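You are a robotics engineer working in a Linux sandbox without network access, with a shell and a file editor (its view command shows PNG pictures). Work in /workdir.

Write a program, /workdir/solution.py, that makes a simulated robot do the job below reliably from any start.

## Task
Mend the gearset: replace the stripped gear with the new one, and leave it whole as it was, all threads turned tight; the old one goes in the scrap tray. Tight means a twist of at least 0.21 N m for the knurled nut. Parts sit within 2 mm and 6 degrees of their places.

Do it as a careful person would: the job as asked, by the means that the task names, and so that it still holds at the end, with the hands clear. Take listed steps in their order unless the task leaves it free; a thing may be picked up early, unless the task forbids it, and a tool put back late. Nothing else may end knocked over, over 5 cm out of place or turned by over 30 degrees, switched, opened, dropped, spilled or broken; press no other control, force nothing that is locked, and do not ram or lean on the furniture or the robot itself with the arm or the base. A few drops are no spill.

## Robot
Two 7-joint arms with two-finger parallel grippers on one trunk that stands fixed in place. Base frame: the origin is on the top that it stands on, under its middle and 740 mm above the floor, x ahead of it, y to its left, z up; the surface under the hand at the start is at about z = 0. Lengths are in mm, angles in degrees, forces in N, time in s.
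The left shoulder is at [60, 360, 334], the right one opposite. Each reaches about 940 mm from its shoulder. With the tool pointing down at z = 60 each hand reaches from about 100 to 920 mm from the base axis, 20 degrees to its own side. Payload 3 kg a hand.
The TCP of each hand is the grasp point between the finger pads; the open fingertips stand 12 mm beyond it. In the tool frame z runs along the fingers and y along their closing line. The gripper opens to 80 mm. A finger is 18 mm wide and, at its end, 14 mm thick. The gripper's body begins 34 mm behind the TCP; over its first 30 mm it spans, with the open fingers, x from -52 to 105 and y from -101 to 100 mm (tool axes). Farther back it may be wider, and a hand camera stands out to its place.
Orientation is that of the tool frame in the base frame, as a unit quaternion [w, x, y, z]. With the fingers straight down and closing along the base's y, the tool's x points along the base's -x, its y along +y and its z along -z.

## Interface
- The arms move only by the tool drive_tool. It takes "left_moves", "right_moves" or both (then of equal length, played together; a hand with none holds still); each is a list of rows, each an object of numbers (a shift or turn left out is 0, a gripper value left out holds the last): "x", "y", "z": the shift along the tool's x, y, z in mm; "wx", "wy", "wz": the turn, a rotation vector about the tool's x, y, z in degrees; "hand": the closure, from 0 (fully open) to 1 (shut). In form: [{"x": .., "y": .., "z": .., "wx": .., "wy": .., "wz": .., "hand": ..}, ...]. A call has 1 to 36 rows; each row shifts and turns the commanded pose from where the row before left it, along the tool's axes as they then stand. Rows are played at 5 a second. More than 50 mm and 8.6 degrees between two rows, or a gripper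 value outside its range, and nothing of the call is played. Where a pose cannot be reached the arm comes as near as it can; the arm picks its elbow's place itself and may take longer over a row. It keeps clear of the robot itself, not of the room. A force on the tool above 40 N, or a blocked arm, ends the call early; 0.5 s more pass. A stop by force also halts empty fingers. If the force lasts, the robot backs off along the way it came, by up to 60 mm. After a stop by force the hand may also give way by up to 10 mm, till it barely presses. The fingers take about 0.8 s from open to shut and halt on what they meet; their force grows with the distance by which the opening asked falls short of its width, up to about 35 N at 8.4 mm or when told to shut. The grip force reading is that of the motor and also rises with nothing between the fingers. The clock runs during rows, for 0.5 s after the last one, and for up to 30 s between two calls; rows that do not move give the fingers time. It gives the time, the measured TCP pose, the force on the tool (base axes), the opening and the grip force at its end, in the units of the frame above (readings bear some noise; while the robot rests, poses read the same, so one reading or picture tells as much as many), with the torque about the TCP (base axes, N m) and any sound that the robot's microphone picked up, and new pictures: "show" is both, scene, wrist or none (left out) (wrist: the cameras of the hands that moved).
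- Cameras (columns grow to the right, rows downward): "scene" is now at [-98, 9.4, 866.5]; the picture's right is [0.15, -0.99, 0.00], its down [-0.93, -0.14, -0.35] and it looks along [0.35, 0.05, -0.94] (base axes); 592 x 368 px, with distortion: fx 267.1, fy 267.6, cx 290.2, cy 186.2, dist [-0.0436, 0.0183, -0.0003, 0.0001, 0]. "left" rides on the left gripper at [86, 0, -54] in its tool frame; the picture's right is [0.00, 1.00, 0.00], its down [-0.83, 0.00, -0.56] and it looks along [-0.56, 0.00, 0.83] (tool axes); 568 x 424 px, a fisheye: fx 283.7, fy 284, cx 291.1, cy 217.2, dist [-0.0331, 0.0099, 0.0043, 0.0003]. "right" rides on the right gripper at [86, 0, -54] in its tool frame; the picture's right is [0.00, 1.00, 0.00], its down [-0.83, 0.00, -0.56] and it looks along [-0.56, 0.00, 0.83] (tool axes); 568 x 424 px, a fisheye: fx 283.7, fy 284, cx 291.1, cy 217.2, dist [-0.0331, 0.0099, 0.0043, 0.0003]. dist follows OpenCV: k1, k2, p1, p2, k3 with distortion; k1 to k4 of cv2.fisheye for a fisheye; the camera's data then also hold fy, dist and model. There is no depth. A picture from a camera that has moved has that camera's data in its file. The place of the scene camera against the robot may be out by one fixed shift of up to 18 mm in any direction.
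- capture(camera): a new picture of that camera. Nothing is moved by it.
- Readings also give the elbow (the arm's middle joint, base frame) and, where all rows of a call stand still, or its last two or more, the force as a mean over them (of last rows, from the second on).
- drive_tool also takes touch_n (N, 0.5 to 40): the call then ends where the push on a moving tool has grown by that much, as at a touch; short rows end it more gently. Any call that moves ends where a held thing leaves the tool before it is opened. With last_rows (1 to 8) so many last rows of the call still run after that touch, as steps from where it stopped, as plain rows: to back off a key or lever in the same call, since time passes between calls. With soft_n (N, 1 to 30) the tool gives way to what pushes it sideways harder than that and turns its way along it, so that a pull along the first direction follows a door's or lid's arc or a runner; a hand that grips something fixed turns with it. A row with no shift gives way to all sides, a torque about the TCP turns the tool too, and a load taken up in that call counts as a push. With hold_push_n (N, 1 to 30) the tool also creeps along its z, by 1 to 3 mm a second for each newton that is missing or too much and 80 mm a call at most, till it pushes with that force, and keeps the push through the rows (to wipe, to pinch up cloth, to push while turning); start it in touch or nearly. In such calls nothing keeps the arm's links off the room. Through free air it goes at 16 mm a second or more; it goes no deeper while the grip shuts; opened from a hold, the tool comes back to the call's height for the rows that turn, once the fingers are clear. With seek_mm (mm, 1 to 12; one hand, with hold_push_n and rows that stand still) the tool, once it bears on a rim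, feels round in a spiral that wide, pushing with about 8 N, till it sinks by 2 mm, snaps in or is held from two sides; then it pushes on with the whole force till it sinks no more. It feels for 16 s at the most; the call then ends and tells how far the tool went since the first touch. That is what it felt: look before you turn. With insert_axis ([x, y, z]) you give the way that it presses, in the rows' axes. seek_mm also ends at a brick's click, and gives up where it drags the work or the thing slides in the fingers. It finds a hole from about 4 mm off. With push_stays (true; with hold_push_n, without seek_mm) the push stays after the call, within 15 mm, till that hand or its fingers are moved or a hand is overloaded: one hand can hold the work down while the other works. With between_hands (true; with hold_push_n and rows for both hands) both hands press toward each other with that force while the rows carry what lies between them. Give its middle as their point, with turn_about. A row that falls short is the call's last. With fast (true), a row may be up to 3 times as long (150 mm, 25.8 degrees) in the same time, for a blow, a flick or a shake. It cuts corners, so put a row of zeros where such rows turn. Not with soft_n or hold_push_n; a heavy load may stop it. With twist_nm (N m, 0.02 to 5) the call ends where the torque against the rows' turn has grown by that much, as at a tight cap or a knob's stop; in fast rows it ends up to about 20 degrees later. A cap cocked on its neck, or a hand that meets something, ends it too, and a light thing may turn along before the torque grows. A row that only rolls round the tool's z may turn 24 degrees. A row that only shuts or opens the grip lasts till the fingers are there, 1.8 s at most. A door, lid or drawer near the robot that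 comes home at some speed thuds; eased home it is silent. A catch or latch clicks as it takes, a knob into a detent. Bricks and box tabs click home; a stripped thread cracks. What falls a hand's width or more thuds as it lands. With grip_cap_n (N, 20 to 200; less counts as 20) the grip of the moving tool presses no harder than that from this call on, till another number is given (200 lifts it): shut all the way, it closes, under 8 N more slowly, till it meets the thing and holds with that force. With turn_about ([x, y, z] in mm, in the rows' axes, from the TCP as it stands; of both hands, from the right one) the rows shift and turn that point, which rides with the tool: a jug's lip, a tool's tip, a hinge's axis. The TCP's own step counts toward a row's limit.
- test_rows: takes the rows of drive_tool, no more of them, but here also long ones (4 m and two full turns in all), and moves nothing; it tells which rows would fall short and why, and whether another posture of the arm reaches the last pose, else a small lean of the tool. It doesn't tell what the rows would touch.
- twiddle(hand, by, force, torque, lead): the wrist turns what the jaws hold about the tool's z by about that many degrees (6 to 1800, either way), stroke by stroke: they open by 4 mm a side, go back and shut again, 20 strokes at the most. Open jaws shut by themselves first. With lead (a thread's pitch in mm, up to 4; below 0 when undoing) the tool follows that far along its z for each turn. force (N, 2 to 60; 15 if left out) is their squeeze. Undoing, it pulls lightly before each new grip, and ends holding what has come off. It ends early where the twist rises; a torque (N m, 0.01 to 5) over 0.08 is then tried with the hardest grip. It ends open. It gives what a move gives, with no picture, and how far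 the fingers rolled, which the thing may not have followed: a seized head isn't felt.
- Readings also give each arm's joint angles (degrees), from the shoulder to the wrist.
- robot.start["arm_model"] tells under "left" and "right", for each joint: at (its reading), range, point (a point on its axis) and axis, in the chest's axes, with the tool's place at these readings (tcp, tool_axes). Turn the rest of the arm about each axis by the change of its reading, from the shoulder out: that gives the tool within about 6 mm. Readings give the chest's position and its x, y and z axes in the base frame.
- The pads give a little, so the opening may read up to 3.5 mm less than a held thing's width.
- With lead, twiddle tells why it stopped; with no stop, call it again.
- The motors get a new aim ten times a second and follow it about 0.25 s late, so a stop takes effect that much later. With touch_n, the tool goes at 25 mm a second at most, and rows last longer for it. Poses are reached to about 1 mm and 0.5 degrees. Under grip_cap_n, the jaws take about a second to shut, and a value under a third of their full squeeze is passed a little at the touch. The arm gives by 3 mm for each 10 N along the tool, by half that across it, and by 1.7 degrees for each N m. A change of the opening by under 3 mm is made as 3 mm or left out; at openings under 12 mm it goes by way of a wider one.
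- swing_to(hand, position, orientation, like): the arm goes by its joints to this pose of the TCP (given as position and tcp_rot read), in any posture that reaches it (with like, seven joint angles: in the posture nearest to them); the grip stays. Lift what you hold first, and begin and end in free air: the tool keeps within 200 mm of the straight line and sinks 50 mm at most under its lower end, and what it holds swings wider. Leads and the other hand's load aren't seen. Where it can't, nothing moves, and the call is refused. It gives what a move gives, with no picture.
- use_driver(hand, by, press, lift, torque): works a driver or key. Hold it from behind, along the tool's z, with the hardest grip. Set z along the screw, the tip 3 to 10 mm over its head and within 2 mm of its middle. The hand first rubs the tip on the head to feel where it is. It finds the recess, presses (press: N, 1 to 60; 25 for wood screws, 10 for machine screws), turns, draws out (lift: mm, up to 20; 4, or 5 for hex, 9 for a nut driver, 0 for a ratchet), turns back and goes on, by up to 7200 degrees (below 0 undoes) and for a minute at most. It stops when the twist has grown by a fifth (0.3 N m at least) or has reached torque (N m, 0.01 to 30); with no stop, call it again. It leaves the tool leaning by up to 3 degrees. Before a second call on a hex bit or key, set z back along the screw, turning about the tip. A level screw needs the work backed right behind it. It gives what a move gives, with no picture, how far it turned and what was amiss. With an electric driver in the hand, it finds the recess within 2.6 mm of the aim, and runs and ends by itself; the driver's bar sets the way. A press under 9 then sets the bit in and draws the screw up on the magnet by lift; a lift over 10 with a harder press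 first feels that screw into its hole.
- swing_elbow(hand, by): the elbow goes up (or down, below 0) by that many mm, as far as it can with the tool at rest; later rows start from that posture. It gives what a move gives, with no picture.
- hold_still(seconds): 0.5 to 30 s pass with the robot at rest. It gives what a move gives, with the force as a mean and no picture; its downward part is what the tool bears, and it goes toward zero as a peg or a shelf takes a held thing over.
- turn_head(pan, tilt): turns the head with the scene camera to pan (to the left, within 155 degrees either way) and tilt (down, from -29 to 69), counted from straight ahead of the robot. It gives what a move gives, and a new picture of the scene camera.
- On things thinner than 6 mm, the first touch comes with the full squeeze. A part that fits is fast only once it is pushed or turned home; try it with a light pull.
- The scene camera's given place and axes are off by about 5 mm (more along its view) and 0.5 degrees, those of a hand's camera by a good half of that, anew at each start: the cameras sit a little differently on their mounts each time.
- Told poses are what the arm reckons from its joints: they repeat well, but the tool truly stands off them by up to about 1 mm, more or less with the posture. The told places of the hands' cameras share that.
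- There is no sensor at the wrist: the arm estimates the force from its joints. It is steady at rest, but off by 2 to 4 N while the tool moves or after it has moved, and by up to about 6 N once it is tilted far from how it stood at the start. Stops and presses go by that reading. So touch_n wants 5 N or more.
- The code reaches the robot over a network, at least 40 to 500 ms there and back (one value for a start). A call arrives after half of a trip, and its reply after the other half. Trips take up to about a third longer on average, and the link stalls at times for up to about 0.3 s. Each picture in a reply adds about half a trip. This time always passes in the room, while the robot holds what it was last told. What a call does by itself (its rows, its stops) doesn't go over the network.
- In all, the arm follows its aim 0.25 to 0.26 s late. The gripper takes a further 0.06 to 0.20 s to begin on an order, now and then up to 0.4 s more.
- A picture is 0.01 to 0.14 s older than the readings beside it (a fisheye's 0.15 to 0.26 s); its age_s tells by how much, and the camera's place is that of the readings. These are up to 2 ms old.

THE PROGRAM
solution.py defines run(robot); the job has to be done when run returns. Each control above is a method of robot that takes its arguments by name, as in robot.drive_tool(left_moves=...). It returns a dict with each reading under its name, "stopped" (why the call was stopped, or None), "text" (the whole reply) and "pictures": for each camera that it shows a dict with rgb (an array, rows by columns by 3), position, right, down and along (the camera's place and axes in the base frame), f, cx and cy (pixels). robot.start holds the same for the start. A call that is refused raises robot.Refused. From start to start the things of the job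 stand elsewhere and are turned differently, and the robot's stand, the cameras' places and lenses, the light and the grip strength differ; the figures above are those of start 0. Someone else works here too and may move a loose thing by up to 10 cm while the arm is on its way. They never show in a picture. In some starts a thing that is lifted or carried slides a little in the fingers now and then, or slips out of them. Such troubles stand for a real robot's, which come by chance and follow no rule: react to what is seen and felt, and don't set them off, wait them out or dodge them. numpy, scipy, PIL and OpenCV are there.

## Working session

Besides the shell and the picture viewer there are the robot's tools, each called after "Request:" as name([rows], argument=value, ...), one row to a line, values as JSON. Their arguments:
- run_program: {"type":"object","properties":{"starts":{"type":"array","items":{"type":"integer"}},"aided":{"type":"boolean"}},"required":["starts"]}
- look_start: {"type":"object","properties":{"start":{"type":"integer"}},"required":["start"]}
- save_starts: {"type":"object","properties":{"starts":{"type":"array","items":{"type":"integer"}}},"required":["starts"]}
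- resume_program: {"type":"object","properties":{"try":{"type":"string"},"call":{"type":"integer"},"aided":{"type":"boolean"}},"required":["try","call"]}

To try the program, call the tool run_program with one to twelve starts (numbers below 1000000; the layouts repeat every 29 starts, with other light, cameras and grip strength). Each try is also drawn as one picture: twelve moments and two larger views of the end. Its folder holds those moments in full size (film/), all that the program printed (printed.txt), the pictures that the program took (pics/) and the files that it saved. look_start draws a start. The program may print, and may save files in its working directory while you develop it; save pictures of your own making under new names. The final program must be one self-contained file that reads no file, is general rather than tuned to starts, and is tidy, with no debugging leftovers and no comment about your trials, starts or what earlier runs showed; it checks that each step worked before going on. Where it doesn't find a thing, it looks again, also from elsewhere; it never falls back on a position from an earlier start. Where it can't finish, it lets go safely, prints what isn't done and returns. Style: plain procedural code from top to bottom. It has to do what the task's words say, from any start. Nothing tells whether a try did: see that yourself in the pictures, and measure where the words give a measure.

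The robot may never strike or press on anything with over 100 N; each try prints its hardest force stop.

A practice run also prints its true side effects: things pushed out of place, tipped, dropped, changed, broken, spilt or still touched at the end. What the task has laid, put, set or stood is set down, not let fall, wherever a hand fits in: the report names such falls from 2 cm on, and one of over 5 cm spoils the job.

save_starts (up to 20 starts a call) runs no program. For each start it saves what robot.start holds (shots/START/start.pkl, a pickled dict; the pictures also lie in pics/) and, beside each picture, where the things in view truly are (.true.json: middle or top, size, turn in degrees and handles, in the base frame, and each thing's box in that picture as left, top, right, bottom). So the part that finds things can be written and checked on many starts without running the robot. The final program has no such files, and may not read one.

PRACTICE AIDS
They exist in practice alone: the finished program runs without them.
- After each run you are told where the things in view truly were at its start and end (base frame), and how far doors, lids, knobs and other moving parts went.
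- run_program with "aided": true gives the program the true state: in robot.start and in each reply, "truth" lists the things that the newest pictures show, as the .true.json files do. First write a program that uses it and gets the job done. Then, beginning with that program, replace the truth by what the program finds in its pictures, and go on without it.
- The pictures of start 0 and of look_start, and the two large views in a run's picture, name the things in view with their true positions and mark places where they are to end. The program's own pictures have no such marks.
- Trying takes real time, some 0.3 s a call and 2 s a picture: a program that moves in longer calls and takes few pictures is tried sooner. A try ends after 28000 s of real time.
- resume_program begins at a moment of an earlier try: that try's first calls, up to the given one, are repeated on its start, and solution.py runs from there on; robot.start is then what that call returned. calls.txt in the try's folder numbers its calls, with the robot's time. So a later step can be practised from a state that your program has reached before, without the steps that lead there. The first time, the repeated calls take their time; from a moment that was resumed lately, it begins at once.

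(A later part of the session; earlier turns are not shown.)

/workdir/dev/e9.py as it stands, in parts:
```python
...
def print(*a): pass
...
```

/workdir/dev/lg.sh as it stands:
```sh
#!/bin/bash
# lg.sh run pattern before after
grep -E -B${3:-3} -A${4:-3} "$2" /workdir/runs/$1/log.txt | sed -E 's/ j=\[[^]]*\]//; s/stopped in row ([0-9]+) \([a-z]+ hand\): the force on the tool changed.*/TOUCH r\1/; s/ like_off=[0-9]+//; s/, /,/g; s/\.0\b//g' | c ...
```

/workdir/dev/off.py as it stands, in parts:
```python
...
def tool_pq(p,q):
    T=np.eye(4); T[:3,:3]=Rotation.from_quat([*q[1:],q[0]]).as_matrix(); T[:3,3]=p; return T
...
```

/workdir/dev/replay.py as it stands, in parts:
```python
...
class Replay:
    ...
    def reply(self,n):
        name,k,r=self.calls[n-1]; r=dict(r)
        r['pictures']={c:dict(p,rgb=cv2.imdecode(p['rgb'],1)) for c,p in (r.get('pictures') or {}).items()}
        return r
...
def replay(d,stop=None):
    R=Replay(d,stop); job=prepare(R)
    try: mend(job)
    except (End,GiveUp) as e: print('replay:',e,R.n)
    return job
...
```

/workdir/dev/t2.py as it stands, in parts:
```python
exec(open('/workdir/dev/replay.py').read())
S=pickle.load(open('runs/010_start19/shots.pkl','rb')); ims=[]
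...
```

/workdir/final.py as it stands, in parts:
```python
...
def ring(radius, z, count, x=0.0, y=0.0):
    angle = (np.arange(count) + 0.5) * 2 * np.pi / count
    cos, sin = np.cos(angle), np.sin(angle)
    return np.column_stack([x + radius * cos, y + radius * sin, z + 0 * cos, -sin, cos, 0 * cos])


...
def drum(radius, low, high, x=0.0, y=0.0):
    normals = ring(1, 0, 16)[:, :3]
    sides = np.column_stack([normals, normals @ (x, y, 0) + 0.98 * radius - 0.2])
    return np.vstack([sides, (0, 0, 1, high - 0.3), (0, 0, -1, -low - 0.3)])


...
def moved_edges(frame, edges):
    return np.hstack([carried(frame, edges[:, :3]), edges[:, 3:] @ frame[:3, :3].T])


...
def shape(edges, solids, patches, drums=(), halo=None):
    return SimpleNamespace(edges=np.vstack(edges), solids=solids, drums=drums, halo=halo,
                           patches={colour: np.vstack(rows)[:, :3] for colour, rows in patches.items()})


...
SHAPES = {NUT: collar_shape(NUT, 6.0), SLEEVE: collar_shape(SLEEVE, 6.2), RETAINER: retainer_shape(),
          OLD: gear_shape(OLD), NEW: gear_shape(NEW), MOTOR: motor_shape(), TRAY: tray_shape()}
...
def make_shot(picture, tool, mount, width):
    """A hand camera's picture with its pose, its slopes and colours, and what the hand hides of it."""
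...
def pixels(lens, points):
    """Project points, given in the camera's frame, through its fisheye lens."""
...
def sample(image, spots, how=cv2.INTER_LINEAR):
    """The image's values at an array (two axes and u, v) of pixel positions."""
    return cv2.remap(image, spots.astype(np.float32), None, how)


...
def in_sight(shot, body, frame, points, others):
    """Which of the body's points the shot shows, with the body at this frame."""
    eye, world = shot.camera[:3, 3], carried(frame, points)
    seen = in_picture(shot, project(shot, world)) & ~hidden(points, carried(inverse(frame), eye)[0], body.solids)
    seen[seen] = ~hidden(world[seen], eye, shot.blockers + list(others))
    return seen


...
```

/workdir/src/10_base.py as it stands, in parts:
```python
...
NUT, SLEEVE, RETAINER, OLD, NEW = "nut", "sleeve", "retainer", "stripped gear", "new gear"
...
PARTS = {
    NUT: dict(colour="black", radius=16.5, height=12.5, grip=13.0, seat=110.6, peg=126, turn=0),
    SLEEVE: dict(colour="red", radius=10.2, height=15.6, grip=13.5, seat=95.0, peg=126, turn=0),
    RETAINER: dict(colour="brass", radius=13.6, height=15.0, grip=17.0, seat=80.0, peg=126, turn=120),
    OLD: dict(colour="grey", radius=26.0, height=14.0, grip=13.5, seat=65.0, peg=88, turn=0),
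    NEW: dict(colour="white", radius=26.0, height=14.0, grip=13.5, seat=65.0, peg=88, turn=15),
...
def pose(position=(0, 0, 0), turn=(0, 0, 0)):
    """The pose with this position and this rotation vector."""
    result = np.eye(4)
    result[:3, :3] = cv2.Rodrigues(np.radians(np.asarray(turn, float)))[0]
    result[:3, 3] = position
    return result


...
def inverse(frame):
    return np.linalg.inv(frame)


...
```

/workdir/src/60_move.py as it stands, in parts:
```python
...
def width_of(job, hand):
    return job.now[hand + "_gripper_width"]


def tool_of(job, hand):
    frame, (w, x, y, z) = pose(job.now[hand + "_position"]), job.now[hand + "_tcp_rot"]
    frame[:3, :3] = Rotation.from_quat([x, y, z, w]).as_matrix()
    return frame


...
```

View /workdir/dev/a.png

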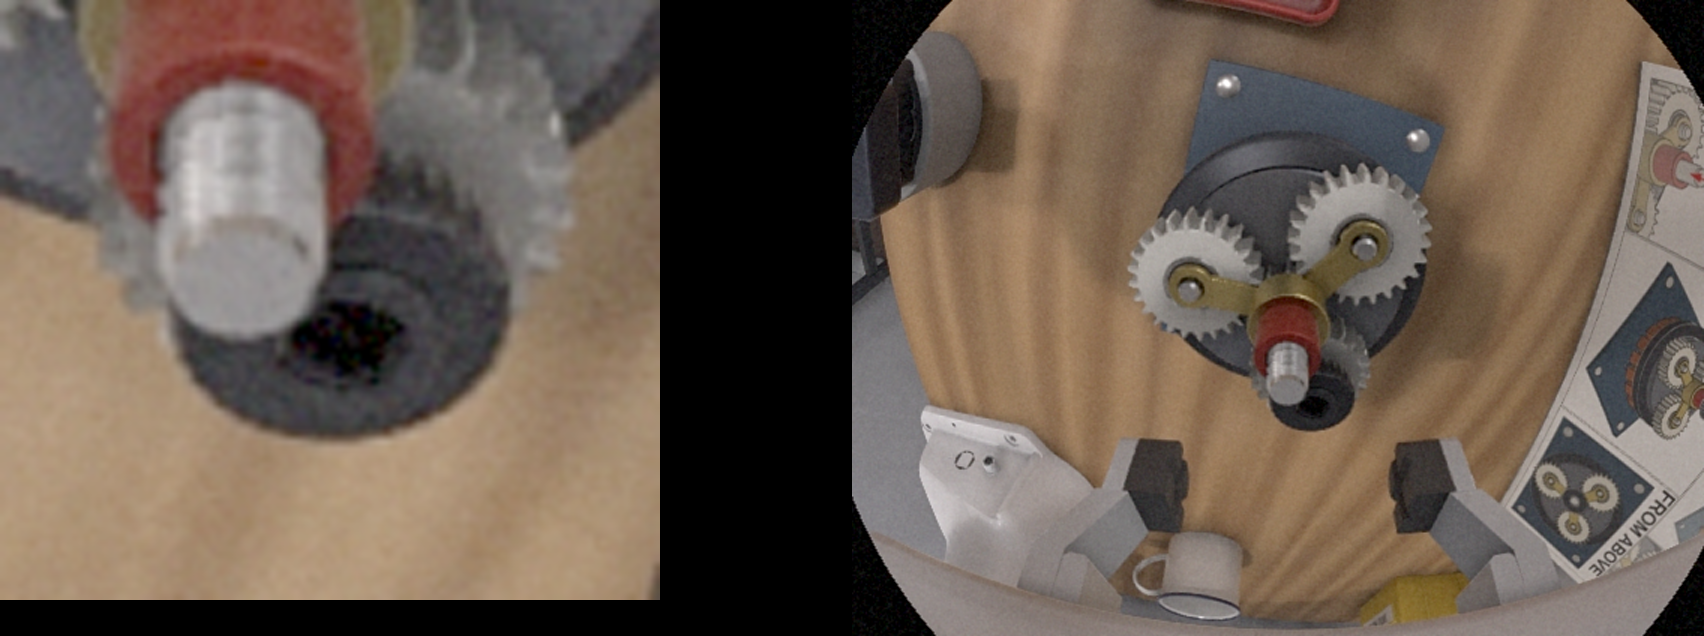

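```bash
cd /workdir; dev/lg.sh 013_start0 "best_fit tray|in the way" 4 4 | head -70; dev/lg.sh 013_start19 "rank" 0 0 | tail -42 | grep -v "^--" | head -14
```

```text
40 swing r t=79 p=[251.1,67.6,171.2] w=80.2 F=[-0,0,-1]  
42 drive r t=80 p=[251.1,67.6,171.2] w=80.2 F=[-0,0,-1] {'show': 'wrist'} 
   > best_fit set m=0.49 [245.3,61.4,-1.7] yaw 0.4 tilt 0.1 true None
   > calibrate right [-0.3,1.6,-0.5] [-0.22,0.06,0.15] [244.5,59.9,0] yaw 0.4 tilt 0
   > best_fit tray m=0.52 [263.8,249.2,-2] yaw 118.7 tilt 0 true ([267,249,14],-62,0)
   > rank right 48->128 cost 0 at [244,60,124]
43 drive r t=86 p=[251.1,67.6,171.1] w=50.9 F=[-0,0,-1]  
44 swing r t=88 p=[244.7,59.9,155.2] w=50.9 F=[-0,0,-0]  
46 drive r t=88 p=[244.8,60,155.4] w=50.9 F=[-0,0,-0] {'show': 'wrist'} 
--
207 drive r t=320 p=[208,59.5,156.1] w=50.9 F=[0,-0,-0]  
   > rank right 1512->508 cost 3 at [264,249,17]
208 swing r t=323 p=[264.2,249.1,86.8] w=50.9 F=[-1,-1,-0]  
210 drive r t=324 p=[264,249.1,87.2] w=50.9 F=[-1,-1,-0] {'show': 'wrist'} 
   > best_fit tray m=0.42 [262.5,230.6,-1.9] yaw 28.1 tilt 0 true ([267,249,14],-62,0)
   > rank right 1512->414 cost 3 at [262,231,17]
211 swing r t=327 p=[262.3,230.6,87.4] w=50.9 F=[0,0,-0]  
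213 drive r t=327 p=[262.3,230.6,87.1] w=50.9 F=[0,0,-1] {'show': 'wrist'} 
   > best_fit tray m=0.10 [266.6,229.3,-2] yaw 32.8 tilt 0 true ([267,249,14],-62,0)
   > rank right 12600->534 cost 18 at [260,230,14]
214 swing r t=330 p=[260,230.2,73.3] w=50.9 F=[0,-1,1]  
216 drive r t=331 p=[260.2,230.9,39.3] w=50.9 F=[-2,-2,8]  
217 drive r t=332 p=[260.4,231.5,39.7] w=50.9 F=[-0,-1,2] {'touch_n': 6} TOUCH r3
218 drive r t=334 p=[260,230.1,73] w=50.9 F=[1,-1,-1]  
## Setback: something is in the way under the stripped gear
   > rank right 12600->601 cost 36 at [360,230,14]
219 swing r t=337 p=[360.1,230.3,73.9] w=50.9 F=[-0,-0,-1]  
221 drive r t=338 p=[360.5,230.9,41] w=50.9 F=[-1,-3,9]  
222 drive r t=339 p=[361.5,230.6,40.7] w=50.9 F=[1,0,1] {'touch_n': 6} TOUCH r4
223 drive r t=341 p=[360,229.3,73.6] w=50.9 F=[-1,-0,-1]  
## Setback: something is in the way under the stripped gear
   > rank right 12600->625 cost 47 at [360,70,14]
224 swing r t=344 p=[360.2,69.7,74.6] w=50.9 F=[-0,0,-2]  
226 drive r t=345 p=[359.9,70.1,35.5] w=50.9 F=[-1,-0,0]  
227 drive r t=348 p=[360.4,70.8,17.4] w=50.9 F=[-1,-1,1] {'touch_n': 6} TOUCH r13
   > rank left 1512->340 cost 28 at [285,182,21]
   > rank left 336->78 cost 18 at [364,-44,14]
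   > rank right 336->76 cost 66 at [364,-44,14]
   > rank left 24->9 cost 13 at [209,-40,78]
   > rank left 48->88 cost 1 at [209,-40,93]
   > rank right 48->88 cost 57 at [209,-40,93]
   > rank left 24->15 cost 1 at [209,-40,78]
   > rank left 48->88 cost 1 at [209,-40,93]
   > rank right 48->88 cost 57 at [209,-40,93]
   > rank left 24->18 cost 1 at [208,-40,78]
   > rank left 48->88 cost 1 at [209,-40,94]
   > rank right 48->88 cost 57 at [209,-40,94]
   > rank left 24->18 cost 11 at [209,-40,79]
   > rank left 48->88 cost 1 at [209,-40,93]
```

```bash
cd /workdir; cat > dev/t1.py <<'EOF'
exec(open('/workdir/dev/replay.py').read())
job=replay('013_start3',70); R=Replay('013_start3')
def shot_at(n,h='left'):
    a=R.reply(n); return make_shot(a['pictures'][h],tool_pq(a[h+'_position'],a[h+'_tcp_rot']),job.mounts[h],a[h+'_gripper_width'])
def scan(views,body,r0,z0,dr=2,dz=3.5):
    rs=np.arange(r0-dr,r0+dr+.01,.2); zs=np.arange(z0-dz,z0+dz+.01,.25); M=np.zeros((len(rs),len(zs)))
    for sh,F in views:
        for i,r in enumerate(rs):
            for j,z in enumerate(zs):
                e=ring(r,z,72); e=e[in_sight(sh,body,F,ring(r0,z0,72)[:,:3],())]
                if len(e)<3: continue
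                e=moved_edges(inverse(sh.camera)@F,e); sp=pixels(sh.lens,e[:,:3]); n=(pixels(sh.lens,e[:,:3]+.1*e[:,3:])-sp)[:,::-1]*(1,-1); n/=np.linalg.norm(n,axis=1,keepdims=True)
                du,dv=(sample(s,sp[None],cv2.INTER_CUBIC)[0] for s in sh.slopes); M[i,j]+=np.sqrt(np.linalg.norm(du*n[:,:1]+dv*n[:,1:],axis=1)).mean()
    i,j=np.unravel_index(M.argmax(),M.shape); print((r0,z0),'->',round(rs[i],1),zs[j],round(M.max(),1),'at z0: r',round(rs[M[:,len(zs)//2].argmax()],1),round(M[:,len(zs)//2].max(),1),' at r0: z',zs[M[len(rs)//2].argmax()])
def inhand(n,name): sh=shot_at(n); return sh,pose((sh.tool@pose((0,0,PARTS[name]['grip']+.2)))[:3,3])
V=[inhand(294,NUT),(shot_at(141),pose((119.6,-149.7,0))),(shot_at(285),pose((119.8,-149.7,0))),(shot_at(46),pose((245,-39.8,110.5))),(shot_at(38),pose((245,-39.8,110.5)))]
for rz in ((16.2,12.5),(16.2,2.5),(6,12.5)): scan(V,SHAPES[NUT] if rz[1]>5 else shape([ring(1,0,2)],[drum(16,2.5,12.5)],{}),*rz)
V=[inhand(271,SLEEVE),(shot_at(280),pose((245,-39.8,95)))]
for rz in ((10.2,15.6),(10.2,0),(6.2,15.6)): scan(V,SHAPES[SLEEVE],*rz)
V=[inhand(250,RETAINER),(shot_at(259),pose((245.1,-39.9,80)))]
for rz in ((13.6,15),(7,15)): scan(V,SHAPES[RETAINER],*rz)
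V=[inhand(207,NEW),(shot_at(237),pose((208.7,-40.1,65)))]
for rz in ((10.7,14),(6.4,14),(9,14),(4.4,14)): scan(V,SHAPES[NEW],*rz,.8,1)
EOF
python dev/t1.py
```

```text
replay: end 70
(16.2, 12.5) -> 16.6 12.25 18.6 at z0: r 16.6 18.5  at r0: z 12.75
(16.2, 2.5) -> 16.6 2.75 16.2 at z0: r 16.4 16.1  at r0: z 2.25
(6, 12.5) -> 5.0 15.25 18.6 at z0: r 6.2 18.4  at r0: z 12.5
(10.2, 15.6) -> 10.0 15.6 8.4 at z0: r 10.0 8.4  at r0: z 15.35
(10.2, 0) -> 10.4 0.0 8.8 at z0: r 10.4 8.8  at r0: z -0.25
(6.2, 15.6) -> 6.0 14.85 8.1 at z0: r 6.4 7.4  at r0: z 14.85
(13.6, 15) -> 13.8 14.5 9.9 at z0: r 13.4 9.8  at r0: z 15.25
(7, 15) -> 7.2 15.0 9.3 at z0: r 7.2 9.3  at r0: z 15.0
(10.7, 14) -> 9.9 13.75 8.5 at z0: r 9.9 8.5  at r0: z 13.0
(6.4, 14) -> 6.4 14.5 10.8 at z0: r 6.4 9.3  at r0: z 14.5
(9, 14) -> 9.2 14.5 12.2 at z0: r 9.2 11.1  at r0: z 14.5
(4.4, 14) -> 5.2 15.0 7.9 at z0: r 3.8 6.6  at r0: z 13.0
```

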